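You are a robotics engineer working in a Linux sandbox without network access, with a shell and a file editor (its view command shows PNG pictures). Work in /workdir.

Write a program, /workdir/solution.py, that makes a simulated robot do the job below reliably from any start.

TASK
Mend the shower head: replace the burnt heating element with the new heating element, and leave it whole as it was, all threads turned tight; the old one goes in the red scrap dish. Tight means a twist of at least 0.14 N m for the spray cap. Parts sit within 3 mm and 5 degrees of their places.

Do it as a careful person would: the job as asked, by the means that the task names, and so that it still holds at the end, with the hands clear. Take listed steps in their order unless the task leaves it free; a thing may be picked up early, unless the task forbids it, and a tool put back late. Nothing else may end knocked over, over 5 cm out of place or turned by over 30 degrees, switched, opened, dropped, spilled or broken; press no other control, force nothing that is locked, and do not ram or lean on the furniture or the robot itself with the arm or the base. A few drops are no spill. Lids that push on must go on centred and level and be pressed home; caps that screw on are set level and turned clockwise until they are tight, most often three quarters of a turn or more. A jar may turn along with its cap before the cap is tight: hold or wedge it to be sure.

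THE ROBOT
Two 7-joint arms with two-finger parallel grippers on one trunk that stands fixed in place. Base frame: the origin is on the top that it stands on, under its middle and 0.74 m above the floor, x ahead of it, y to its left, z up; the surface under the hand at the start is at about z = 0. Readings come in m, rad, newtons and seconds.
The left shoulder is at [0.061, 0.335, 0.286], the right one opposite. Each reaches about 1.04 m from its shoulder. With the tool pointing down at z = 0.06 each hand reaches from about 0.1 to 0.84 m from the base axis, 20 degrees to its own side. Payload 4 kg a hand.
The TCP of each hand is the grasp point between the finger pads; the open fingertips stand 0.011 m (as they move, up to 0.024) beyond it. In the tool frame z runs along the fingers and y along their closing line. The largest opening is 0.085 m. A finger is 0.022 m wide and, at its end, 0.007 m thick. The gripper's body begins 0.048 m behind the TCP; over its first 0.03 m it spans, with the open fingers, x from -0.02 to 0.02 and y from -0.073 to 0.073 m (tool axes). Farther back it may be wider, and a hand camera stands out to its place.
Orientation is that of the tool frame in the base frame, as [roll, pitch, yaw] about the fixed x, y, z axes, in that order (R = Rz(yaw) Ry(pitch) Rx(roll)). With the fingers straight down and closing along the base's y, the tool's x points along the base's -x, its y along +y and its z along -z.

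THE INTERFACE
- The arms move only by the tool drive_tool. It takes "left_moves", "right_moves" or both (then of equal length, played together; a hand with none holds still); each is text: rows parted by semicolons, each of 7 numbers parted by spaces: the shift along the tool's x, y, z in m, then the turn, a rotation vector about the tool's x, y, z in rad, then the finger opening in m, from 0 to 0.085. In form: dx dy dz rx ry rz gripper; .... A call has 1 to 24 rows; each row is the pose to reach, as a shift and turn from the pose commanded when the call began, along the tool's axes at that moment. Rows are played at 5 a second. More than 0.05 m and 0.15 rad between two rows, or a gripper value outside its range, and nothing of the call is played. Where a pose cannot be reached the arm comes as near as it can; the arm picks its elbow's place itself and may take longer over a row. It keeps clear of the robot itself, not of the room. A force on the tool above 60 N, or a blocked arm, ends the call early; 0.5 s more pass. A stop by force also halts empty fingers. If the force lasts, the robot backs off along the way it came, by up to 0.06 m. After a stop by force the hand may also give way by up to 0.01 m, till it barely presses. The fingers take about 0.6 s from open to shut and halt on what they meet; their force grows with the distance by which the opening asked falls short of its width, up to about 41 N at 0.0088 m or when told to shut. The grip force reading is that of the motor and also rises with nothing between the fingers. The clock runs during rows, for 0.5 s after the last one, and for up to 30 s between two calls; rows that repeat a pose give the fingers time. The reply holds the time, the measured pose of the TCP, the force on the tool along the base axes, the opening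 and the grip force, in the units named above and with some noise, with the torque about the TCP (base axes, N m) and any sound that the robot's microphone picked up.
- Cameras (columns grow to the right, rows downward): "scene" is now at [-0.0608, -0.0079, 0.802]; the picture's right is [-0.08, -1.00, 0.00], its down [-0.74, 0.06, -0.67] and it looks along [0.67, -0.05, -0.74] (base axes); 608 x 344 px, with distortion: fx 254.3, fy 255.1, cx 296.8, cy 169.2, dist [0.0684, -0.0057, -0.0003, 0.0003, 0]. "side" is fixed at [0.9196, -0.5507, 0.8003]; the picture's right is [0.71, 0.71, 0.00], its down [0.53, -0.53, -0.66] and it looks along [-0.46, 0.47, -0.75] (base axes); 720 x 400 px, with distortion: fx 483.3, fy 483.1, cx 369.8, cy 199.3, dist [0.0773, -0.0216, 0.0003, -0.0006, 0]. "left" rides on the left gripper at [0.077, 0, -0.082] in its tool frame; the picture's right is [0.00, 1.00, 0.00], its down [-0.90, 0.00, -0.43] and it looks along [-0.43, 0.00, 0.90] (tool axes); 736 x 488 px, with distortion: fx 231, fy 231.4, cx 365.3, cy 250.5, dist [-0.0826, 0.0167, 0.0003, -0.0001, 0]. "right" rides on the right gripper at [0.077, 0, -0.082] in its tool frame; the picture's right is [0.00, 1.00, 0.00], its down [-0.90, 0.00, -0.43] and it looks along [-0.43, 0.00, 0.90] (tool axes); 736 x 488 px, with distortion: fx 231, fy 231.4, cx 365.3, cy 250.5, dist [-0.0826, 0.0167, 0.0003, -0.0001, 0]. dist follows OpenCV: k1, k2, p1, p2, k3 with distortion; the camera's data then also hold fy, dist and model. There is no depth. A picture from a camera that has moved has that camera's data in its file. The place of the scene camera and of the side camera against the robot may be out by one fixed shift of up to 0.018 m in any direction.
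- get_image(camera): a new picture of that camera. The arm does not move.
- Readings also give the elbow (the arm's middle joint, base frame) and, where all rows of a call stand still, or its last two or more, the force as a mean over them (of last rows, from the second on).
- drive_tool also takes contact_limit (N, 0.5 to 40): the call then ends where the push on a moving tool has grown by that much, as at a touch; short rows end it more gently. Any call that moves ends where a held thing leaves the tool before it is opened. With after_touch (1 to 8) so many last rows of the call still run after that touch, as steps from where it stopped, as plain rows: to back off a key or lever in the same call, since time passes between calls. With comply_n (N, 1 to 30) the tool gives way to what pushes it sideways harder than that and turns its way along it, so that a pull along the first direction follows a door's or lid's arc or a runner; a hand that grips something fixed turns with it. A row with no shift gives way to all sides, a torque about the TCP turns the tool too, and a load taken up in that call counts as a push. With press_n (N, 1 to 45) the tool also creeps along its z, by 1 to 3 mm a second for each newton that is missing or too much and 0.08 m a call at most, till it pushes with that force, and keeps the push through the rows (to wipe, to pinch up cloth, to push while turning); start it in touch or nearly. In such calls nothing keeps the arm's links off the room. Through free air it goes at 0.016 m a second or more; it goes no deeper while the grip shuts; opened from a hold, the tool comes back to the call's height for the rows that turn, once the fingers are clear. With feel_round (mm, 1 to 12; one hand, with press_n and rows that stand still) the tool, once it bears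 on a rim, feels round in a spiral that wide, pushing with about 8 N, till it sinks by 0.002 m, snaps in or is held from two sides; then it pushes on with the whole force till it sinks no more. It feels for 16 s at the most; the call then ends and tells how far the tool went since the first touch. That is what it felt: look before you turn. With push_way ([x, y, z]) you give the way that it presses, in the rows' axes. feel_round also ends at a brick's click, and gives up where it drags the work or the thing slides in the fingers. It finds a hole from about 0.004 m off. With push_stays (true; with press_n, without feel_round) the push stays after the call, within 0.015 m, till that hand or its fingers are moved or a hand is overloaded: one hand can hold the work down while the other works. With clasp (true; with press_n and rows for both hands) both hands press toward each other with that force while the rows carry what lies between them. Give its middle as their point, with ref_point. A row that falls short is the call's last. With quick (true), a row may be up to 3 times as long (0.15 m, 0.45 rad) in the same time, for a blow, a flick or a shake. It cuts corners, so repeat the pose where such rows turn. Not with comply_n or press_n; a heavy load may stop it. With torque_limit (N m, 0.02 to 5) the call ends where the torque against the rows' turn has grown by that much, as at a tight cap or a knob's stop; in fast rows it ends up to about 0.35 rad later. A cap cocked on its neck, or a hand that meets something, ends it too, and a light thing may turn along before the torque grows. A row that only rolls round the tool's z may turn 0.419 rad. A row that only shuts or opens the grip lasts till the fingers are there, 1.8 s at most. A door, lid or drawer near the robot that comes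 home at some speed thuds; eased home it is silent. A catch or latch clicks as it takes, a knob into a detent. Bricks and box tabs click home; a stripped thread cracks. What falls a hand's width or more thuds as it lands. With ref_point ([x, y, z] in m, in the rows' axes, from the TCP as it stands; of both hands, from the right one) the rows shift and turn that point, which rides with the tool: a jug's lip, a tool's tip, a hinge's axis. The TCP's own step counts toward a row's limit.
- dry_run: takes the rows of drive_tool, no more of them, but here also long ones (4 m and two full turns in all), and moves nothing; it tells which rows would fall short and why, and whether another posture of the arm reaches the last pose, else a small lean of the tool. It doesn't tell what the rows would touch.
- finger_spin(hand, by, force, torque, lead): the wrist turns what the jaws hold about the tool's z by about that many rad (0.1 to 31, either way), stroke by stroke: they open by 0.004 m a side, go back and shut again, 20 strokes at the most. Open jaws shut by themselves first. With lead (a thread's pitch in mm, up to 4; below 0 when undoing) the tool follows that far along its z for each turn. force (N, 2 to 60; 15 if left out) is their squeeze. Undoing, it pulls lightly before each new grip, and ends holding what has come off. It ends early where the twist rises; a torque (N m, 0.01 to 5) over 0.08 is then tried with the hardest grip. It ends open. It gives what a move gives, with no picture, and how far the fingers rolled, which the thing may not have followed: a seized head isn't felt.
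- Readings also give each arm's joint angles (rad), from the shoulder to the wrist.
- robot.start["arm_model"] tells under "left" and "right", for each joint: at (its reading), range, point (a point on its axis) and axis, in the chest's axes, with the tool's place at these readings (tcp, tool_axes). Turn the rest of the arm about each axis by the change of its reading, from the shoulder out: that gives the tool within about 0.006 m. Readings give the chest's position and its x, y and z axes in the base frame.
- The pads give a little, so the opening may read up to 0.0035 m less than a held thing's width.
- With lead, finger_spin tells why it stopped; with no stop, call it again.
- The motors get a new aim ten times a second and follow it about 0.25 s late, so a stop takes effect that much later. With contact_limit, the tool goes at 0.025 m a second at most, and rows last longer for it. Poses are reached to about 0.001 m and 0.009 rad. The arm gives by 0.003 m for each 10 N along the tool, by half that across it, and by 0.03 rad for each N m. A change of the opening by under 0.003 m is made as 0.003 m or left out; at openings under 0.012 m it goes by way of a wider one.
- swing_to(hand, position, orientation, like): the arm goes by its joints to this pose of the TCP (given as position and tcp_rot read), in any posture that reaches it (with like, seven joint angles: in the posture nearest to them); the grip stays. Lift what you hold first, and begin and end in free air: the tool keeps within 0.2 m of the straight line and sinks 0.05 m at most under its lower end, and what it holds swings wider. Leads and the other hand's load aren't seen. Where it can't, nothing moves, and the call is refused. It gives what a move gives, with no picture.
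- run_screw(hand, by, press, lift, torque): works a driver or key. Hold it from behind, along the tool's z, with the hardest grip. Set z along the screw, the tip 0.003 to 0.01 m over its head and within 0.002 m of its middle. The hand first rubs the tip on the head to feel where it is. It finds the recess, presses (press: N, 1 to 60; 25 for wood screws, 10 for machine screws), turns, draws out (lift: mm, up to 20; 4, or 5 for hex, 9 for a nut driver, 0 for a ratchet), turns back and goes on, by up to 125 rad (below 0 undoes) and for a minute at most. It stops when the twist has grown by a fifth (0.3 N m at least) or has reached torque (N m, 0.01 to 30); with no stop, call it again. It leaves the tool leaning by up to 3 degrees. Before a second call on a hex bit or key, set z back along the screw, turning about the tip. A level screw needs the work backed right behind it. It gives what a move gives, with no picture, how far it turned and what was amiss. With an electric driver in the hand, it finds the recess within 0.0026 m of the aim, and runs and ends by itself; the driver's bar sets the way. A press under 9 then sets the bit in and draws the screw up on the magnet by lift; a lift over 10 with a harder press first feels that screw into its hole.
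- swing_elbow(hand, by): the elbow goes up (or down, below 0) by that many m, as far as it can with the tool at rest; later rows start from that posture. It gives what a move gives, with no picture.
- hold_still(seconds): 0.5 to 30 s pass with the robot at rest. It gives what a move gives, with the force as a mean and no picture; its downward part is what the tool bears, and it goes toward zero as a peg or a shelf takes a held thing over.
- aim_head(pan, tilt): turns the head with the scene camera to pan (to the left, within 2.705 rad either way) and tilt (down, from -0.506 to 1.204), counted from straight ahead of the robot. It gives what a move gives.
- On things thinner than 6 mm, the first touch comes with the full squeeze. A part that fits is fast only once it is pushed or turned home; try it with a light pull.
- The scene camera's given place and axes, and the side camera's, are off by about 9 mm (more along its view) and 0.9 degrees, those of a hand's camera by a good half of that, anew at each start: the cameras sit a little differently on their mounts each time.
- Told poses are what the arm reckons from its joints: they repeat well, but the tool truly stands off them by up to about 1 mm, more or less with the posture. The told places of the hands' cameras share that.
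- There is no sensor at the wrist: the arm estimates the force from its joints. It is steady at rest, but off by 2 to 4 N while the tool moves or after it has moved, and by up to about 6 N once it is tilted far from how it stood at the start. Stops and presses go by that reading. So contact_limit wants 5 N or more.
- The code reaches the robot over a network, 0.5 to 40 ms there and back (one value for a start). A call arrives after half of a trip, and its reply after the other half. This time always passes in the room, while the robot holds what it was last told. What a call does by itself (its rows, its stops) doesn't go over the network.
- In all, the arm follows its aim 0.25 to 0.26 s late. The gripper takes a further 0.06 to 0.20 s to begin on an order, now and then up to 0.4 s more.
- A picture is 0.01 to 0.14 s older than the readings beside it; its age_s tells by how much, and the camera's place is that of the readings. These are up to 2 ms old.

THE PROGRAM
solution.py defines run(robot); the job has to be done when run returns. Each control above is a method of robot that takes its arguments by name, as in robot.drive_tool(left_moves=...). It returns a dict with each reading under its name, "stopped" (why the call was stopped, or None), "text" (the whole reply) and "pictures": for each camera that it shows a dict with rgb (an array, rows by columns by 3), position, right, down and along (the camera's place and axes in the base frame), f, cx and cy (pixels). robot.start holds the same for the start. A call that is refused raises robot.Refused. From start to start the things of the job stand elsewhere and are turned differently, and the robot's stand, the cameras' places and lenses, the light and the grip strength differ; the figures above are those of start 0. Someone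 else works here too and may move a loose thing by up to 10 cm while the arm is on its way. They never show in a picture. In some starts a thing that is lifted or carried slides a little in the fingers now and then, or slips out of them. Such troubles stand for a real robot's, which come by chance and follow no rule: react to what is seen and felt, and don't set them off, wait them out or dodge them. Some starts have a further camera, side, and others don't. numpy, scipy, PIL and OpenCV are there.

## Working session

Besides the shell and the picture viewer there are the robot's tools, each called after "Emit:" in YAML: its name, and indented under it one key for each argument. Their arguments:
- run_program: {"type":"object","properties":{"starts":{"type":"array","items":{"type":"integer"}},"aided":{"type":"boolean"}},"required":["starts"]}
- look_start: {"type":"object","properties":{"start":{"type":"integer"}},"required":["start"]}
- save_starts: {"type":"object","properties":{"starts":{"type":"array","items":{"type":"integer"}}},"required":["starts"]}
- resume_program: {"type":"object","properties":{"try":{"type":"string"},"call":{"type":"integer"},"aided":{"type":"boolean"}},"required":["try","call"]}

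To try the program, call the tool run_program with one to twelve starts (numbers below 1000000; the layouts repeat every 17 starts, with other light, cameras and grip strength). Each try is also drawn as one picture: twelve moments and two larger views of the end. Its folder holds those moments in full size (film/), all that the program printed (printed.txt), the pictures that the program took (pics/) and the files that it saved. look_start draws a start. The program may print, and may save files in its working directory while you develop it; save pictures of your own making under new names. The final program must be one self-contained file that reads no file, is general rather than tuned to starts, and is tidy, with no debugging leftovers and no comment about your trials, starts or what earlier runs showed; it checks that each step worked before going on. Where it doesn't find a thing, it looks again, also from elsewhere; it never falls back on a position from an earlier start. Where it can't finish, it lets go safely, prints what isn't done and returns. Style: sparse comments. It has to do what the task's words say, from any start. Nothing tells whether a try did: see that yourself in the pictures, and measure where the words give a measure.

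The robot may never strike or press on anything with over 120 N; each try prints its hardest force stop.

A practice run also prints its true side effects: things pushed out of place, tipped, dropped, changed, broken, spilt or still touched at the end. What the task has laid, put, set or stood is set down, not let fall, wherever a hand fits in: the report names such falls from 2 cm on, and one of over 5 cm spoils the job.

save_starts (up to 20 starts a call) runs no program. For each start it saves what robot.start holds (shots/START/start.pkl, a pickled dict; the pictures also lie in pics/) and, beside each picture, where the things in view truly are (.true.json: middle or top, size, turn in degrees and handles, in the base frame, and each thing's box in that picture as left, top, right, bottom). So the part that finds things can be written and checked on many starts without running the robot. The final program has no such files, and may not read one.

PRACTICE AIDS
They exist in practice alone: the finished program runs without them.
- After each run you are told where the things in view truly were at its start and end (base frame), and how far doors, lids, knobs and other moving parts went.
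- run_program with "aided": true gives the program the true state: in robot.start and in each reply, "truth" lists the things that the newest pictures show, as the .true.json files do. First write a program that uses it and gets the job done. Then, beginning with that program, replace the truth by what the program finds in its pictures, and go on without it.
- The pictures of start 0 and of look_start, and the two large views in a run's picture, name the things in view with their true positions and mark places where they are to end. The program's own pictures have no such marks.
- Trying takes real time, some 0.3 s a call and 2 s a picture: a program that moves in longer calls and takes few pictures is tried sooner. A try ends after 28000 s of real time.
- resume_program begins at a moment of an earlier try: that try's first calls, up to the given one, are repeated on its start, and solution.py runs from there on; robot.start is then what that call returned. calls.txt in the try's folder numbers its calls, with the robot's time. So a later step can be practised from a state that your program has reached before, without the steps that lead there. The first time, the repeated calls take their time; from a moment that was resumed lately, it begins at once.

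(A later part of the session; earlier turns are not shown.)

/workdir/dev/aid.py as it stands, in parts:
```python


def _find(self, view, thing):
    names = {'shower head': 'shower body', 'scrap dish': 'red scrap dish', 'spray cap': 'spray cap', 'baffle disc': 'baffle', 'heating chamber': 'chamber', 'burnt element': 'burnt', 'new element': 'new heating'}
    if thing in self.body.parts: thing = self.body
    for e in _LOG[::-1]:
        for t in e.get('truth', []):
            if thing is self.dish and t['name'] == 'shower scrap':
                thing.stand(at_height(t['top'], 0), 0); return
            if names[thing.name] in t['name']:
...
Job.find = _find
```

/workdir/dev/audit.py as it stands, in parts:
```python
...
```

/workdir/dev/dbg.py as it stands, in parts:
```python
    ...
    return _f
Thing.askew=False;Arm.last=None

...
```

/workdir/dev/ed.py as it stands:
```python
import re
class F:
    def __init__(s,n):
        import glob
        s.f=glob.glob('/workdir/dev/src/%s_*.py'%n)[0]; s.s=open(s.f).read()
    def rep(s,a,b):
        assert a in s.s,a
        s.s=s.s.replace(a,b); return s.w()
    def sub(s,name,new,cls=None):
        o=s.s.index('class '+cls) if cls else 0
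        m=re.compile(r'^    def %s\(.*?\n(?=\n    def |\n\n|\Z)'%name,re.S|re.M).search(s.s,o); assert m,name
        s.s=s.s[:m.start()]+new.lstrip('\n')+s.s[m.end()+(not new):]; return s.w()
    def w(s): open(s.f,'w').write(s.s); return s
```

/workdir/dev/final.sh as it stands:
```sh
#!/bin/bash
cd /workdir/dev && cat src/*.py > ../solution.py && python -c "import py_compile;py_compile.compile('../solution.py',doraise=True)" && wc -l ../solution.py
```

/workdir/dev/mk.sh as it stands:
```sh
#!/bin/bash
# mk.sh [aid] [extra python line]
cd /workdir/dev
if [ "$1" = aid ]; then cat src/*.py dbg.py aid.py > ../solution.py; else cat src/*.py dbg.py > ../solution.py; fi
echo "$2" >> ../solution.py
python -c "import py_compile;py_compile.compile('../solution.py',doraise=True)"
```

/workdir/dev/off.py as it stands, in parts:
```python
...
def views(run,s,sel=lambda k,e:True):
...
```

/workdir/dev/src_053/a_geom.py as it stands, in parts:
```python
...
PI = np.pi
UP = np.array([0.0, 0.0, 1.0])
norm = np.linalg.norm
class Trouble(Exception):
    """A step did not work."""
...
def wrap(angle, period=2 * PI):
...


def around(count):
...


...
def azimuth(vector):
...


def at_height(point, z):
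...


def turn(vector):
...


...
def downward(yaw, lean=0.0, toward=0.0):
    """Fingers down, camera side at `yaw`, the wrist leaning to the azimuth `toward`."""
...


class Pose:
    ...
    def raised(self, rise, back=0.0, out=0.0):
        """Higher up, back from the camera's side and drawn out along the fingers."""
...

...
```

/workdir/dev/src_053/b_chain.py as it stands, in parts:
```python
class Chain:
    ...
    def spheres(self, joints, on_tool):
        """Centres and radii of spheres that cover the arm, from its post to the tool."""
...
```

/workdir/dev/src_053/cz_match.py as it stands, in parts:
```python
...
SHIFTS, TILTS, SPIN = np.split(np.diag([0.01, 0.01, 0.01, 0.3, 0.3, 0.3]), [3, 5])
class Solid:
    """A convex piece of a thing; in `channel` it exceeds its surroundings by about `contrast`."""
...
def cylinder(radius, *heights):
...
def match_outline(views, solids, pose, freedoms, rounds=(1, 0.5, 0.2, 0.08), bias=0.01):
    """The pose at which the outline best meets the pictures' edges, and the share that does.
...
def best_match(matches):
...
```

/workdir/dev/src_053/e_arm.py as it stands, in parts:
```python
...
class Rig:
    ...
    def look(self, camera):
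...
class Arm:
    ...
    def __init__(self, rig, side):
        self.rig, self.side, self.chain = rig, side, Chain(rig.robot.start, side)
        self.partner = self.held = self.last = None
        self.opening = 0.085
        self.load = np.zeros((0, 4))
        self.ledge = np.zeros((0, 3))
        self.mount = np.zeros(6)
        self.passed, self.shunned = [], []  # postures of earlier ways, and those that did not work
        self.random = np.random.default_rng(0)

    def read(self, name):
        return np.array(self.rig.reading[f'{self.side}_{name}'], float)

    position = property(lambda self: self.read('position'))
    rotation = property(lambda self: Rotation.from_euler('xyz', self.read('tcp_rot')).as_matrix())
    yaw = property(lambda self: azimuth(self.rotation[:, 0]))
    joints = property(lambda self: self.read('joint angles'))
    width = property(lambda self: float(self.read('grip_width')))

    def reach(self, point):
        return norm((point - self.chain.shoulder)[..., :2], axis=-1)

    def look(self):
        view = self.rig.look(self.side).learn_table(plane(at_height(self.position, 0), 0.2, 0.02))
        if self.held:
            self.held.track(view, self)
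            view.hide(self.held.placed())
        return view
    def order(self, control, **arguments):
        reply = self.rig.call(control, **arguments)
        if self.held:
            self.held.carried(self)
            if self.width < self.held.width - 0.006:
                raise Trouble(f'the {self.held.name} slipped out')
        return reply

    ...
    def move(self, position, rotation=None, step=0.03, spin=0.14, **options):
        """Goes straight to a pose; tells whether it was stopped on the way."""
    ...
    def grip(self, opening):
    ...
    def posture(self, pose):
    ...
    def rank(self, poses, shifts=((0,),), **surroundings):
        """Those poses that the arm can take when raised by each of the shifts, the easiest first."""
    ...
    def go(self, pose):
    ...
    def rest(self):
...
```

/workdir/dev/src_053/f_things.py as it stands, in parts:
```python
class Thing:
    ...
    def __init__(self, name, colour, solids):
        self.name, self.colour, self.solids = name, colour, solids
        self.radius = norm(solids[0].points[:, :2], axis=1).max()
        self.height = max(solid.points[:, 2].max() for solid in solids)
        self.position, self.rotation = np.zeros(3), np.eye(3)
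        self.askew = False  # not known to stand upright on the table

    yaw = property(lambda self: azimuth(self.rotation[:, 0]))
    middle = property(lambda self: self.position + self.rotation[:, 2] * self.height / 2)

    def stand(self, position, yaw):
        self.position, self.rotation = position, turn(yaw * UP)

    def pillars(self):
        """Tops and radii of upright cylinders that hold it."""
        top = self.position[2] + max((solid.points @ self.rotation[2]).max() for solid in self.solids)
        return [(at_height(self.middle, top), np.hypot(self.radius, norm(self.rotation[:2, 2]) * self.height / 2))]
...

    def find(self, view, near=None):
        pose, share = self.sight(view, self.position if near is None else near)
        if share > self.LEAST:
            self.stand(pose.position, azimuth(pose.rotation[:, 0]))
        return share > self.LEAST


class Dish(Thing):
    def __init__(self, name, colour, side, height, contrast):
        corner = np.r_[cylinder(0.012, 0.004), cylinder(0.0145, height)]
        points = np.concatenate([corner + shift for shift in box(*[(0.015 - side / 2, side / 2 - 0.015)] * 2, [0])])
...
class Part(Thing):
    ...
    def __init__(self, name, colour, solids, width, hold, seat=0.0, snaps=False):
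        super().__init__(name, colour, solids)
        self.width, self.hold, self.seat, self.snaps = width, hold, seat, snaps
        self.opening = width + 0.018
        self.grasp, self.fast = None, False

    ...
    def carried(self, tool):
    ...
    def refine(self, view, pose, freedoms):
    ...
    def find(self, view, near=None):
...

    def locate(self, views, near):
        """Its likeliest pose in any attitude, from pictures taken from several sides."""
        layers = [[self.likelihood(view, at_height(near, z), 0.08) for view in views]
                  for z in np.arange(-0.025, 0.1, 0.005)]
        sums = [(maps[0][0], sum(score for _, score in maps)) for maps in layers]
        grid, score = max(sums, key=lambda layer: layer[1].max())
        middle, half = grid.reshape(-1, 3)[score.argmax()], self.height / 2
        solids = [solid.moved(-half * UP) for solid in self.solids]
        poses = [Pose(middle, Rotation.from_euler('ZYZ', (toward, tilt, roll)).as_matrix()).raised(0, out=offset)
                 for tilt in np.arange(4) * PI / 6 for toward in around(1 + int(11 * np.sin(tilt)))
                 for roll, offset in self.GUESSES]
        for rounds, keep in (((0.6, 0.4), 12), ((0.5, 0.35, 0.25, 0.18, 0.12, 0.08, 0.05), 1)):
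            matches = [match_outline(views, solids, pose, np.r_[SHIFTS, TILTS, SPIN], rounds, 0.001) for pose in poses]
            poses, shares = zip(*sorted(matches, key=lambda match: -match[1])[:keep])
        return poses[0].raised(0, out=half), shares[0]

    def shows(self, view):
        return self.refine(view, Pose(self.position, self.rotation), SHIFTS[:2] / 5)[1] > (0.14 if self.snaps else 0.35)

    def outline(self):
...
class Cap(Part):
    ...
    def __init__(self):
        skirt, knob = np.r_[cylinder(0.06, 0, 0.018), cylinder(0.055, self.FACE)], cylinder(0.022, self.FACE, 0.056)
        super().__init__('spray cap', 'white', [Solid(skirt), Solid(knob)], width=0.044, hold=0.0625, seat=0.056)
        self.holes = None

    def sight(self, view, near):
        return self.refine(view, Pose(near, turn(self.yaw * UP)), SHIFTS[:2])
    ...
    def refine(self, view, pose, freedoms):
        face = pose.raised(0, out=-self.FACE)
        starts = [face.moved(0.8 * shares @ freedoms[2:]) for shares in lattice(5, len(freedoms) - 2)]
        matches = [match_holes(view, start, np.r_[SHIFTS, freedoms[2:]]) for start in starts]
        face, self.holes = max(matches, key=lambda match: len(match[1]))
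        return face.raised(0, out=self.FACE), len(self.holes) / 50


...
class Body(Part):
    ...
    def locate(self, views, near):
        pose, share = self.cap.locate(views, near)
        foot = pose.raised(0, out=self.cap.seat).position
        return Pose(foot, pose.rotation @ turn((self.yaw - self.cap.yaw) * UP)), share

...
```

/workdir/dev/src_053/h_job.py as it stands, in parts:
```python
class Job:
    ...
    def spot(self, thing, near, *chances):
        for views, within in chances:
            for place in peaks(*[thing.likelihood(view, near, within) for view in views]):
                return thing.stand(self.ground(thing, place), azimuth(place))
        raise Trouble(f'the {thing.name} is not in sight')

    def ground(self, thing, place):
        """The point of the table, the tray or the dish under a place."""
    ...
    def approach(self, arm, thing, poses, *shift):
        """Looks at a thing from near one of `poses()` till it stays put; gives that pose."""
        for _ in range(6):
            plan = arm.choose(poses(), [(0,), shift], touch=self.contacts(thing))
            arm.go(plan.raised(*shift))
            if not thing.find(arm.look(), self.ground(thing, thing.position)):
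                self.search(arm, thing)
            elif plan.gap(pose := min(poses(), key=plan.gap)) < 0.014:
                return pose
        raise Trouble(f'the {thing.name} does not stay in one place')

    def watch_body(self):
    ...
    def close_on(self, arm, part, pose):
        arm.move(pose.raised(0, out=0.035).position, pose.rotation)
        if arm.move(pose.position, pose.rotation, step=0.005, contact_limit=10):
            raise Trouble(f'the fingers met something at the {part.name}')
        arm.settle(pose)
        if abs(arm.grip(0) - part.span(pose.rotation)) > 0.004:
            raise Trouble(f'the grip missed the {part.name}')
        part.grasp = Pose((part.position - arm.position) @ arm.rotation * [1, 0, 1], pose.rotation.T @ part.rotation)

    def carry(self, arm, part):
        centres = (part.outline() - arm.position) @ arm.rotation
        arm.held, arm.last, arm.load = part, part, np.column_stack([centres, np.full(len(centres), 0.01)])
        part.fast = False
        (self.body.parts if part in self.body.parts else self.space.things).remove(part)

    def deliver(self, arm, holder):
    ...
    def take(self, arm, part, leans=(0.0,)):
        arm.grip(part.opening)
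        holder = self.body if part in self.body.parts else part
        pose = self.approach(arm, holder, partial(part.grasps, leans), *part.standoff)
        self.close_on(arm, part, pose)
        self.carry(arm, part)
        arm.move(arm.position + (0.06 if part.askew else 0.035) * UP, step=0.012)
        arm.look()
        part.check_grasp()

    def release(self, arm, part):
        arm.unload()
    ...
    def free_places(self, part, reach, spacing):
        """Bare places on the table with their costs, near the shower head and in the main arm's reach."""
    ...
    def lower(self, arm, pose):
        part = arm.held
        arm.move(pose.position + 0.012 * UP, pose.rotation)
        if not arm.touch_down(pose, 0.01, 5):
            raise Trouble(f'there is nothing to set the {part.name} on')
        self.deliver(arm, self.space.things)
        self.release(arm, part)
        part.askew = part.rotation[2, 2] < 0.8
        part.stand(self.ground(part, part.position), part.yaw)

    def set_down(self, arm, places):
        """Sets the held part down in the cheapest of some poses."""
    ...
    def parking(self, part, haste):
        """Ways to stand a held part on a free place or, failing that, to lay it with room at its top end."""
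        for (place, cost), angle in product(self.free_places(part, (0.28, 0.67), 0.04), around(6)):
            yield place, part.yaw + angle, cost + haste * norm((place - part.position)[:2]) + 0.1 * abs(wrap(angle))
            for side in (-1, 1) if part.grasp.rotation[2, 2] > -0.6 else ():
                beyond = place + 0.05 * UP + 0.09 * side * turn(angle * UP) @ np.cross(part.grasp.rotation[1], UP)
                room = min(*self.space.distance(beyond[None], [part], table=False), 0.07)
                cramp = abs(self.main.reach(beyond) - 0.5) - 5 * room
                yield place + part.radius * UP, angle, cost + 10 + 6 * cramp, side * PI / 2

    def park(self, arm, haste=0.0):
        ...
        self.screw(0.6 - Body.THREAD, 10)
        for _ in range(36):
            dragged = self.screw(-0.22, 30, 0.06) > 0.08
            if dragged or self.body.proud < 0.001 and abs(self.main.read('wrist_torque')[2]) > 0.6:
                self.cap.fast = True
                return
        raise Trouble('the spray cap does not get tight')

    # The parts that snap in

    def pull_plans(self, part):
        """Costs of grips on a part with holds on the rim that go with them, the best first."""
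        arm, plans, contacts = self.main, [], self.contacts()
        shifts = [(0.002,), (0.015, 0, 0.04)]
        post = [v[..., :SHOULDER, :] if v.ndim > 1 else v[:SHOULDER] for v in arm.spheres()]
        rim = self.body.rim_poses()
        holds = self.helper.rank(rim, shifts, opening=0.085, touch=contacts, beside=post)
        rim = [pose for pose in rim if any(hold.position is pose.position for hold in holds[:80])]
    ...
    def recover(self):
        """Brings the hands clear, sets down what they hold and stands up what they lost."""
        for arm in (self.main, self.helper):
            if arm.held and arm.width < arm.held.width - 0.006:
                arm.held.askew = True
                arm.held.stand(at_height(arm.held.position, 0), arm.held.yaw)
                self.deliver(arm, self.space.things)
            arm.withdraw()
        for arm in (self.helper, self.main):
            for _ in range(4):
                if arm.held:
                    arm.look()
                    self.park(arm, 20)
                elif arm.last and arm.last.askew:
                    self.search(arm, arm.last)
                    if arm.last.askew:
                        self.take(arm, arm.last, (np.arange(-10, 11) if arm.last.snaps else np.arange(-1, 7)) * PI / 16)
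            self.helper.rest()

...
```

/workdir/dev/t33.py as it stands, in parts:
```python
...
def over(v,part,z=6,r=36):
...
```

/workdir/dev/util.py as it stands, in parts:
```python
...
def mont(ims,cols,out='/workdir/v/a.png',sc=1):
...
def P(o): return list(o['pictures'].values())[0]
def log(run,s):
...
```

View /workdir/v/a.png

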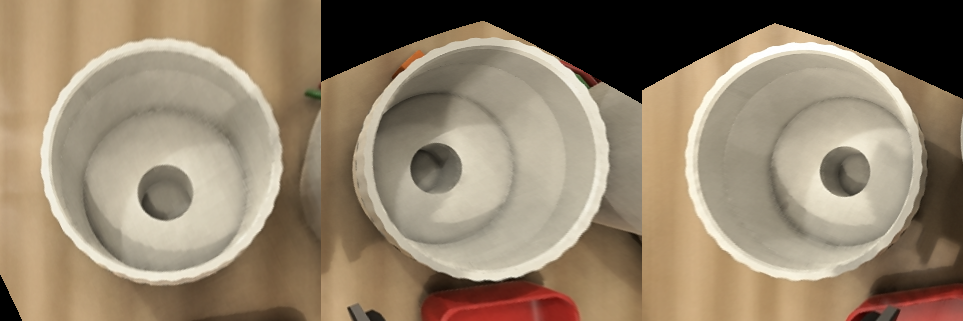

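```bash
cd /workdir/dev && python - <<'E'
from ed import *
f=F('f')
f.rep('''        self.holes = None

''','''        self.inside = [Solid(cylinder(0.0597, 0), 'warmth', -0.1, flat=True),
                       Solid(cylinder(0.0165, 0.034), 'light', -0.15, flat=True)]
        self.holes = None

    def grasps(self, leans=(0.0,)):
        if not self.overturned:
            return super().grasps(leans)
        rotations = self.rotation @ turn(np.outer(around(24), UP))
        return [Pose(self.position + rotation @ [0, wall, -0.008], rotation)
                for rotation, wall in product(rotations, (-0.0575, 0.0575))]

    def span(self, rotation):
        return 0.005 if self.overturned else self.width

''')
f.rep('''    middle = property(''','''    overturned = property(lambda self: self.rotation[2, 2] < -0.7)
    middle = property(''')
f.sub('locate','''
    def locate(self, views, near):
        pose = Pose(at_height(near, self.height), downward(self.yaw))
        for freedoms in (2.5 * SHIFTS[:2], np.r_[SHIFTS, TILTS] / 2):
            pose, share = match_outline(views, self.inside, pose, freedoms)
        return (pose, share) if share > self.LEAST else self.locate_holes(views, near)

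    def locate_holes(self, views, near):
        level = turn(self.yaw * UP)
        best = Pose(near, level), 0
        for wide in (1, 2.3, 3.5, 1.7):
            centre = best[0].raised(0, out=-self.FACE).position
            for view, z in product(views, np.arange(0.01, 0.11, 0.03)):
                pose, share = self.refine(view, Pose(at_height(centre, z), level), np.r_[SHIFTS[:2], wide * TILTS])
                if pose.position[2] > self.radius * norm(pose.rotation[:2, 2]) - 0.005:
                    best = best_match([best, (pose, share)])
        pose, share = best_match(self.refine(view, best[0], np.r_[SHIFTS[:2], TILTS / 3]) for view in views)
        return pose, min(share, best[1]) / 2
''','Cap')
f.rep("pose, share = self.cap.locate(views, near)","pose, share = self.cap.locate_holes(views, near)")
f.rep('''        face = pose.raised(0, out=-self.FACE)
''','''        if (view.position - pose.position) @ pose.rotation[:, 2] < 0:
            return match_outline([view], self.inside, pose, freedoms, bias=0.03)
        face = pose.raised(0, out=-self.FACE)
''')
e=F('e')
e.rep("        self.opening = 0.085\n","        self.opening, self.narrowest = 0.085, 0.0\n")
e.rep('''float(self.read('grip_width')))
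''','''float(self.read('grip_width')))
    emptied = property(lambda self: self.held and self.width < self.narrowest)
''')
e.rep('''            if self.width < self.held.width - 0.006:
                raise Trouble(f'the {self.held.name} slipped out')
''','''        if self.emptied:
            raise Trouble(f'the {self.held.name} slipped out')
''')
h=F('h')
h.rep("if arm.held and arm.width < arm.held.width - 0.006:","if arm.emptied:")
h.rep('''        part.fast = False
        (self''','''        arm.narrowest = arm.width / 2 if part.span(arm.rotation) < 0.01 else part.width - 0.006
        part.fast = False
        (self''')
h.rep('''            yield place, part.yaw + angle, cost + haste * norm((place - part.position)[:2]) + 0.1 * abs(wrap(angle))
''','''            if part.grasp.rotation[2, 2] > 0.7:
                yield place + part.height * UP, angle, cost, PI
                continue
            yield place, part.yaw + angle, cost + haste * norm((place - part.position)[:2]) + 0.1 * abs(wrap(angle))
''')
h.rep('''    # The parts that snap in
''','''    def offer_cap(self, giver):
        """Holds the cap out sideways over a bare place; gives the other hand's grip on its knob."""
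        cap, taker, offers = self.cap, giver.partner, []
        across = azimuth(giver.chain.shoulder - taker.chain.shoulder)
        places = list(self.free_places(cap, (0.3, 0.7), 0.1))
        for (place, cost), z, angle, roll in product(places, (0.2, 0.35, 0.5), (-0.5, 0, 0.5), around(6)):
            offers.append(Pose(place + z * UP, downward(roll, PI / 2, across + angle), cost + 6 * z))
        for offer in giver.rank(offers):
            cap.carried(offer)
            plans = taker.rank(cap.grasps(), [(0,), cap.standoff], touch=[cap],
                               beside=giver.spheres(giver.posture(offer)))
            if plans and plans[0].cost < 2:
                giver.go(offer)
                return plans[0]
        raise Trouble('the hands have no room to meet')

    def turn_over(self):
        """One hand lifts the overturned cap by its wall, and the other takes it by its knob."""
        cap = self.cap
        self.main.rest()
        giver = self.helper if self.helper.rank(cap.grasps(), [(0,), cap.standoff], touch=[cap]) else self.main
        taker = giver.partner
        taker.grip(cap.opening)
        self.take(giver, cap)
        plan = self.offer_cap(giver)
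        taker.go(plan.raised(*cap.standoff))
        if not cap.find(taker.look()):
            raise Trouble('the spray cap does not show')
        self.close_on(taker, cap, min(cap.grasps(), key=plan.gap))
        self.deliver(giver, self.space.things)
        self.carry(taker, cap)
        giver.grip(0.03)
        giver.move(giver.position - 0.07 * giver.rotation[:, 2], step=0.012)
        giver.rest()
        taker.look()
        self.park(taker)

    # The parts that snap in
''')
h.rep('''                    if arm.last.askew:
                        self.take(arm, arm.last, (np.arange(-10, 11) if arm.last.snaps else np.arange(-1, 7)) * PI / 16)
''','''                    if arm.last is self.cap and self.cap.overturned:
                        self.turn_over()
                    elif arm.last.askew:
                        self.take(arm, arm.last, (np.arange(-10, 11) if arm.last.snaps else np.arange(-1, 7)) * PI / 16)
''')
f.rep('''    def locate(self, views, near):
        pose = Pose(at_height''','''    def find(self, view, near=None):
        if not self.askew:
            return super().find(view, near)
        pose, share = self.refine(view, Pose(self.position, self.rotation), np.r_[SHIFTS[:2], TILTS[:2 * (not self.overturned)] / 2])
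        if share > self.LEAST:
            self.position, self.rotation = pose.position, pose.rotation
        return share > self.LEAST

    def locate(self, views, near):
        pose = Pose(at_height''')
f.rep('''        pose, share = self.refine(view, Pose(self.position, self.rotation), np.r_[SHIFTS[:2], TILTS[:2 * (not self.overturned)] / 2])
''','''        freedoms = SHIFTS[:2] if self.overturned else np.r_[SHIFTS[:2], TILTS / 2]
        pose, share = self.refine(view, Pose(self.position, self.rotation), freedoms)
''')
E
python unused.py
cat > t48.py <<'E'
from off import *
V={v.k:v for v in views(54,195,lambda j,e:130<j<=235)}
for k,near in ((157,[.544,-.135,.01]),(157,[.53,-.125,.01]),(142,[.56,-.284,.07]),(204,[.784,.197,.01]),(234,[.689,.162,.01])):
    c=Cap();vs=[v for j,v in V.items() if j<=k][-3:];p,s=c.locate(vs,np.array(near))
    if k==157: print([round(c.refine(v,p,SHIFTS[:2])[1],2) for v in vs])
E
python t48.py
```

```text
unused ['_', 'run']
span {'rotation'}
span {'rotation'}
  locate 0 spray cap [ 0.5461 -0.1442  0.0574] [ 0.012  -0.018  -0.9998] 0.7
[np.float32(0.67), np.float32(0.59), np.float32(0.64)]
  locate 0 spray cap [ 0.5458 -0.1437  0.0574] [ 0.012  -0.03   -0.9995] 0.7
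[np.float32(0.65), np.float32(0.6), np.float32(0.64)]
  locate 0 spray cap [ 0.4106 -0.145   0.0731] [ 0.2687 -0.3581  0.8942] 0.05
  locate 0 spray cap [0.7966 0.2018 0.0542] [ 0.269  -0.8327  0.4839] 0.31
  locate 0 spray cap [0.7989 0.1861 0.0609] [ 0.0742 -0.7856  0.6143] 0.22
```

```bash
cd /workdir/dev && python - <<'E'
from ed import *
h=F('h')
h.rep('''        part.grasp = Pose((part.position - arm.position) @ arm.rotation * [1, 0, 1], pose.rotation.T @ part.rotation)
''','''        offset = (part.position - arm.position) @ arm.rotation
        offset[1] = (part.position - pose.position) @ pose.rotation[:, 1] * part.overturned
        part.grasp = Pose(offset, pose.rotation.T @ part.rotation)
''')
h.rep('''        arm.held, arm.last, arm.load = part, part, np.column_stack([centres, np.full(len(centres), 0.01)])
''','''        arm.held, arm.last, arm.partner.last = part, part, None
        arm.load = np.column_stack([centres, np.full(len(centres), 0.01)])
''')
E
sed -i 's/^Thing.askew=False;Arm.last=None/Thing.askew=False;Arm.last=None;Arm.narrowest=0;Cap.inside=Cap().inside/' dbg.py
./mk.sh x "_RESUME=('054_start195',5);_STAGE=_lost('cap');Job.TRIES=2;_STOP=5"
```

```text
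(no output)
```

Emit:
resume_program:
  try: "054_start195"
  call: 130
  aided: true

```text
start 195: the program ran to its end; ended at 428 s after 80 calls; force stops 0; side effects: none; picture: runs/055_start195/film.png
truly, at the start (base frame, m): shower body middle [0.617, -0.266, 0.033], turned -40.0 degrees; new heating element middle [0.829, -0.216, 0.026], turned 9.0 degrees; spray cap middle [0.634, -0.281, 0.084], turned -40.0 degrees; shower scrap top [0.426, -0.194, 0.004], turned 4.0 degrees; shower leaflet middle [0.654, 0.193, 0.133], turned 18.0 degrees; red scrap dish middle [0.426, -0.194, 0.013], turned 4.0 degrees
truly, at the end (base frame, m): shower body middle [0.537, -0.293, 0.033], turned 28.0 degrees; baffle disc middle [0.557, -0.283, 0.092], turned 27.0 degrees; new heating element middle [0.608, -0.144, 0.008], turned -48.0 degrees; heating chamber middle [0.557, -0.282, 0.065], turned 28.0 degrees; spray cap middle [0.658, -0.104, 0.036], turned 5.0 degrees; shower scrap top [0.415, -0.195, 0.004], turned 9.0 degrees; small green tray middle [0.829, -0.216, 0.006], turned 9.0 degrees; red scrap dish middle [0.415, -0.195, 0.013], turned 9.0 degrees; shower leaflet middle [0.654, 0.193, 0.133], turned 18.0 degrees
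truly, parts that move: kitchen light switch slides from 0 (shut) to 4 (open) mm: -0 at the start, -0 to -0 on the way, -0 at the end
  locate 12 spray cap [ 0.6422 -0.3747  0.0798] [-0.4637 -0.2169  0.859 ] 0.0
  locate 20 spray cap [ 0.3908 -0.3813  0.0491] [-0.1172 -0.1219  0.9856] 0.0
  locate 27 spray cap [ 0.5456 -0.1435  0.057 ] [ 0.012  -0.03   -0.9995] 0.76
solution.py:1612: UserWarning: Gimbal lock detected. Setting third angle to zero since it is not possible to uniquely determine all angles.
  taker.go(plan.raised(*cap.standoff))
   > 65 turn_over/move/order left hand out of reach, approached as far as the arm can: row 5 (row 5: joint 4 at its end (1 is at the shoulder); short by 0.007 m and 0.0 
cpu 124
```

```bash
cd /workdir/dev && cat > t49.py <<'E'
from util import *
import sys
S,L=log(*map(int,sys.argv[1:3]));last={}
for k,e in enumerate(L,1):
    t=[(x['name'][:7],x['centre'],x.get('tilt')) for x in e['truth'] if x['name'][:3] in('spr','new','red')]
    t=[x for x in t if last.get(x[0])!=x];last.update({x[0]:x for x in t})
    if e['who'][-2] in('grip',) or e['pictures'] and k>27 or k==len(L) or k<4: print(k,e['who'][-4:-1],e['left_grip_width'],e['right_grip_width'],np.round(e['right_force']),t)
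ks=[k for k,e in enumerate(L,1) if e['pictures'] and k>27];print(ks)
mont([P(L[k-1])['rgb'] for k in ks[:4]]+sorted(glob.glob('/workdir/runs/%03d_start%s/film/*'%(int(sys.argv[1]),sys.argv[2])))[-2:],3,sc=.55)
E
python t49.py 55 195 | cut -c1-200
```

```text
1 ['recover', 'withdraw', 'grip'] 0.0853 0.0181 [1. 0. 0.] []
2 ['recover', 'withdraw', 'grip'] 0.0853 0.0181 [ 1. -0.  0.] []
3 ['inspect', 'go', 'swing'] 0.0853 0.0181 [-1. -1. -0.] []
32 ['recover', 'turn_over', 'grip'] 0.0853 0.0619 [-0. -0. -0.] []
33 ['turn_over', 'take', 'grip'] 0.0624 0.0619 [ 0. -0. -0.] []
39 ['take', 'approach', 'look'] 0.0624 0.0619 [-0. -0. -0.] []
43 ['take', 'close_on', 'grip'] 0.0057 0.0619 [ 0. -0. -0.] [('new hea', [0.608, -0.145, 0.008], 90), ('spray c', [0.549, -0.135, 0.028], 179), ('red scr', [0.417, -0.193, 0.013], 0)]
45 ['turn_over', 'take', 'look'] 0.0057 0.0619 [ 0. -0. -0.] []
55 ['recover', 'turn_over', 'look'] 0.0057 0.0619 [-1.  4. -3.] []
63 ['turn_over', 'close_on', 'grip'] 0.0057 0.0437 [-2.  6. -2.] [('spray c', [0.447, -0.093, 0.247], 95)]
64 ['recover', 'turn_over', 'grip'] 0.03 0.0437 [-2.  5. -3.] []
72 ['recover', 'turn_over', 'look'] 0.03 0.0437 [-2.  6. -2.] []
76 ['park', 'set_down', 'look'] 0.03 0.0437 [ 1. -1. -0.] []
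79 ['lower', 'release', 'grip'] 0.03 0.0615 [ 1. -2. -1.] [('new hea', [0.608, -0.144, 0.008], 90), ('spray c', [0.658, -0.104, 0.036], 8)]
80 ['lower', 'release', 'move'] 0.03 0.0615 [ 1. -1. -0.] []
[39, 45, 55, 72, 76]
```

View /workdir/v/a.png

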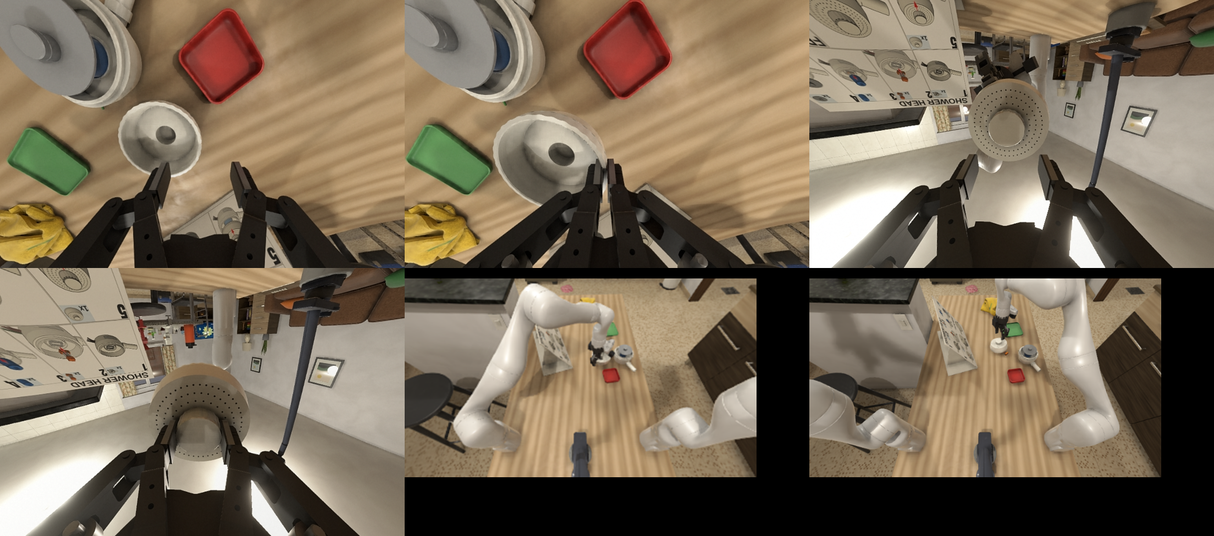

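```bash
cd /workdir/dev && cat > t50.py <<'E'
from util import *
import sys
O=[]
for d in sorted(glob.glob('/workdir/runs/*/log.pkl')):
    n=d.split('/')[3]
    if int(n[:3])<44: continue
    S,L=pickle.load(open(d,'rb'))
    for k,e in enumerate(L):
        if e['who'][-4:-2]==['lower','touch_down']:
            h=[a for a in e['args'] if 'moves' in a][0][:-6];p=L[k-1];q=L[k-2]
            from scipy.spatial.transform import Rotation as R
            if p['who'][-3]!='lower': continue
            row=np.array(p['args'][h+'_moves'].split(';')[-1].split(),float)
            z=q[h+'_position'][2]+(R.from_euler('xyz',q[h+'_tcp_rot']).as_matrix()@row[:3])[2]-.012
            O.append((round((e[h+'_position'][2]-z).item()*1000,1),n[:3]+'/'+n[9:],k+1,e['who'][-6:-4][0],e[h+'_grip_width']))
O.sort();print(len(O),np.percentile([o[0] for o in O],[1,10,50,90,99]));print(O[:3]);print(O[-9:])
E
python t50.py
```

```text
Traceback (most recent call last):
  File "/workdir/dev/t50.py", line 15, in <module>
    O.append((round((e[h+'_position'][2]-z).item()*1000,1),n[:3]+'/'+n[9:],k+1,e['who'][-6:-4][0],e[h+'_grip_width']))
                                                                               ~~~~~~~~~~~~~~~^^^
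IndexError: list index out of range
```

```bash
cd /workdir/dev && sed -i "s/e\['who'\]\[-6:-4\]\[0\]/e['who'][0]/" t50.py && python t50.py
```

```text
293 [-0.508 -0.2    0.1    0.7    3.916]
[(-0.8, '050/159', 100, 'fetch', 0.0139), (-0.7, '054/196', 137, 'remove', 0.044), (-0.6, '054/197', 208, 'remove', 0.0139)]
[(1.9, '054/197', 161, 'remove', 0.0441), (2.0, '049/144', 88, 'fetch', 0.0141), (2.1, '046/123', 63, 'lower', 0.022), (2.3, '050/165', 94, 'fetch', 0.0141), (2.4, '049/140', 87, 'fetch', 0.0139), (3.9, '054/191', 237, 'remove', 0.0431), (4.1, '054/191', 97, 'fetch', 0.0139), (10.4, '048/139', 156, 'remove', 0.0217), (14.0, '055/195', 78, 'recover', 0.0441)]
```

```bash
cd /workdir/dev && python - <<'E'
from ed import *
h=F('h')
h.rep("downward(roll, PI / 2, across + angle)","downward(roll, 1.5, across + angle)").rep("giver.rank(offers):","giver.rank(offers, [(0,), (0, 0, 0.07)]):")
h.rep('''            raise Trouble(f'there is nothing to set the {part.name} on')
''','''            raise Trouble(f'there is nothing to set the {part.name} on')
        # An early touch at two places running means that it hangs lower in the fingers.
        part.bumped = arm.position[2] > pose.position[2] + 0.007 and not part.bumped
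        if part.bumped:
            self.space.wood[norm(self.space.ground - part.position, axis=2) < part.radius + 0.02] = 0
            raise Trouble(f'something lies under the {part.name}')
''')
F('f').rep("self.grasp, self.fast = None, False","self.grasp, self.fast, self.bumped = None, False, False")
h.rep('''                        return
        raise Trouble(f'the {thing.name} is not in sight')
''','''                        return
        self.doubt(arm, thing)
        raise Trouble(f'the {thing.name} is not in sight')

    def doubt(self, arm, thing):
        """Notes that a loose part may have been knocked over."""
        if isinstance(thing, Part) and thing is not self.body and thing in self.space.things:
            thing.askew, arm.last, arm.partner.last = True, thing, None
''')
h.rep('''        self.close_on(arm, part, pose)
        self.carry(arm, part)
        arm.move(arm.position + (0.06''','''        try:
            self.close_on(arm, part, pose)
        except Trouble:
            self.doubt(arm, part)
            raise
        self.carry(arm, part)
        arm.move(arm.position + (0.06''')
E
sed -i 's/^Thing.askew=False;/Thing.askew=Part.bumped=False;/' dbg.py; python unused.py
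./mk.sh x "_RESUME=('054_start195',5);_STAGE=_lost('cap');Job.TRIES=3"
```

```text
unused ['_', 'run']
span {'rotation'}
span {'rotation'}
```

Emit:
resume_program:
  try: "054_start195"
  call: 130
  aided: true

```text
start 195: the program ran to its end; ended at 954 s after 414 calls; force stops 0; side effects: none; picture: runs/056_start195/film.png
truly, at the start (base frame, m): shower body middle [0.617, -0.266, 0.033], turned -40.0 degrees; new heating element middle [0.829, -0.216, 0.026], turned 9.0 degrees; spray cap middle [0.634, -0.281, 0.084], turned -40.0 degrees; shower scrap top [0.426, -0.194, 0.004], turned 4.0 degrees; shower leaflet middle [0.654, 0.193, 0.133], turned 18.0 degrees; red scrap dish middle [0.426, -0.194, 0.013], turned 4.0 degrees
truly, at the end (base frame, m): shower body middle [0.537, -0.292, 0.033], turned 28.0 degrees; baffle disc middle [0.314, -0.088, 0.008], turned 31.0 degrees; new heating element middle [0.569, 0.002, 0.022], turned 13.0 degrees; heating chamber middle [0.691, -0.298, 0.029], turned 88.0 degrees; spray cap middle [0.45, -0.043, 0.028], turned 113.0 degrees; burnt heating element middle [0.418, -0.193, 0.026], turned 23.0 degrees; shower scrap top [0.417, -0.193, 0.004], turned 8.0 degrees
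truly, parts that move: kitchen light switch slides from 0 (shut) to 4 (open) mm: -0 at the start, -0 to -0 on the way, -0 at the end
  locate 12 spray cap [ 0.3822 -0.3444  0.0731] [-0.1168  0.077   0.9902] 0.0
  locate 20 spray cap [ 0.4137 -0.1419  0.0774] [ 0.197  -0.394   0.8978] 0.06
  locate 27 spray cap [ 0.5458 -0.1441  0.057 ] [ 0.012  -0.018  -0.9998] 0.7
   > 52 close_on/move/order right hand out of reach, approached as far as the arm can: row 1 (row 1: joint 4 at its end (1 is at the shoulder); short by 0.006 m and 0.0
  T@90 remove/park/set_down/lower
Trouble: something lies under the spray cap.
  T@316 mount/take/approach
Trouble: the new element does not stay in one place.
  T@353 mount/take/approach/search
Trouble: the new element is not in sight.
  locate 365 new element [ 0.5926 -0.1624  0.0045] [0.6734 0.7253 0.1429] 0.44
  T@375 recover/take/close_on/settle
Trouble: the right hand does not reach its place.
GAVE UP put in the new element
  locate 391 new element [ 0.5919 -0.1604  0.0096] [ 0.7342  0.6782 -0.0318] 0.42
cpu 154
```

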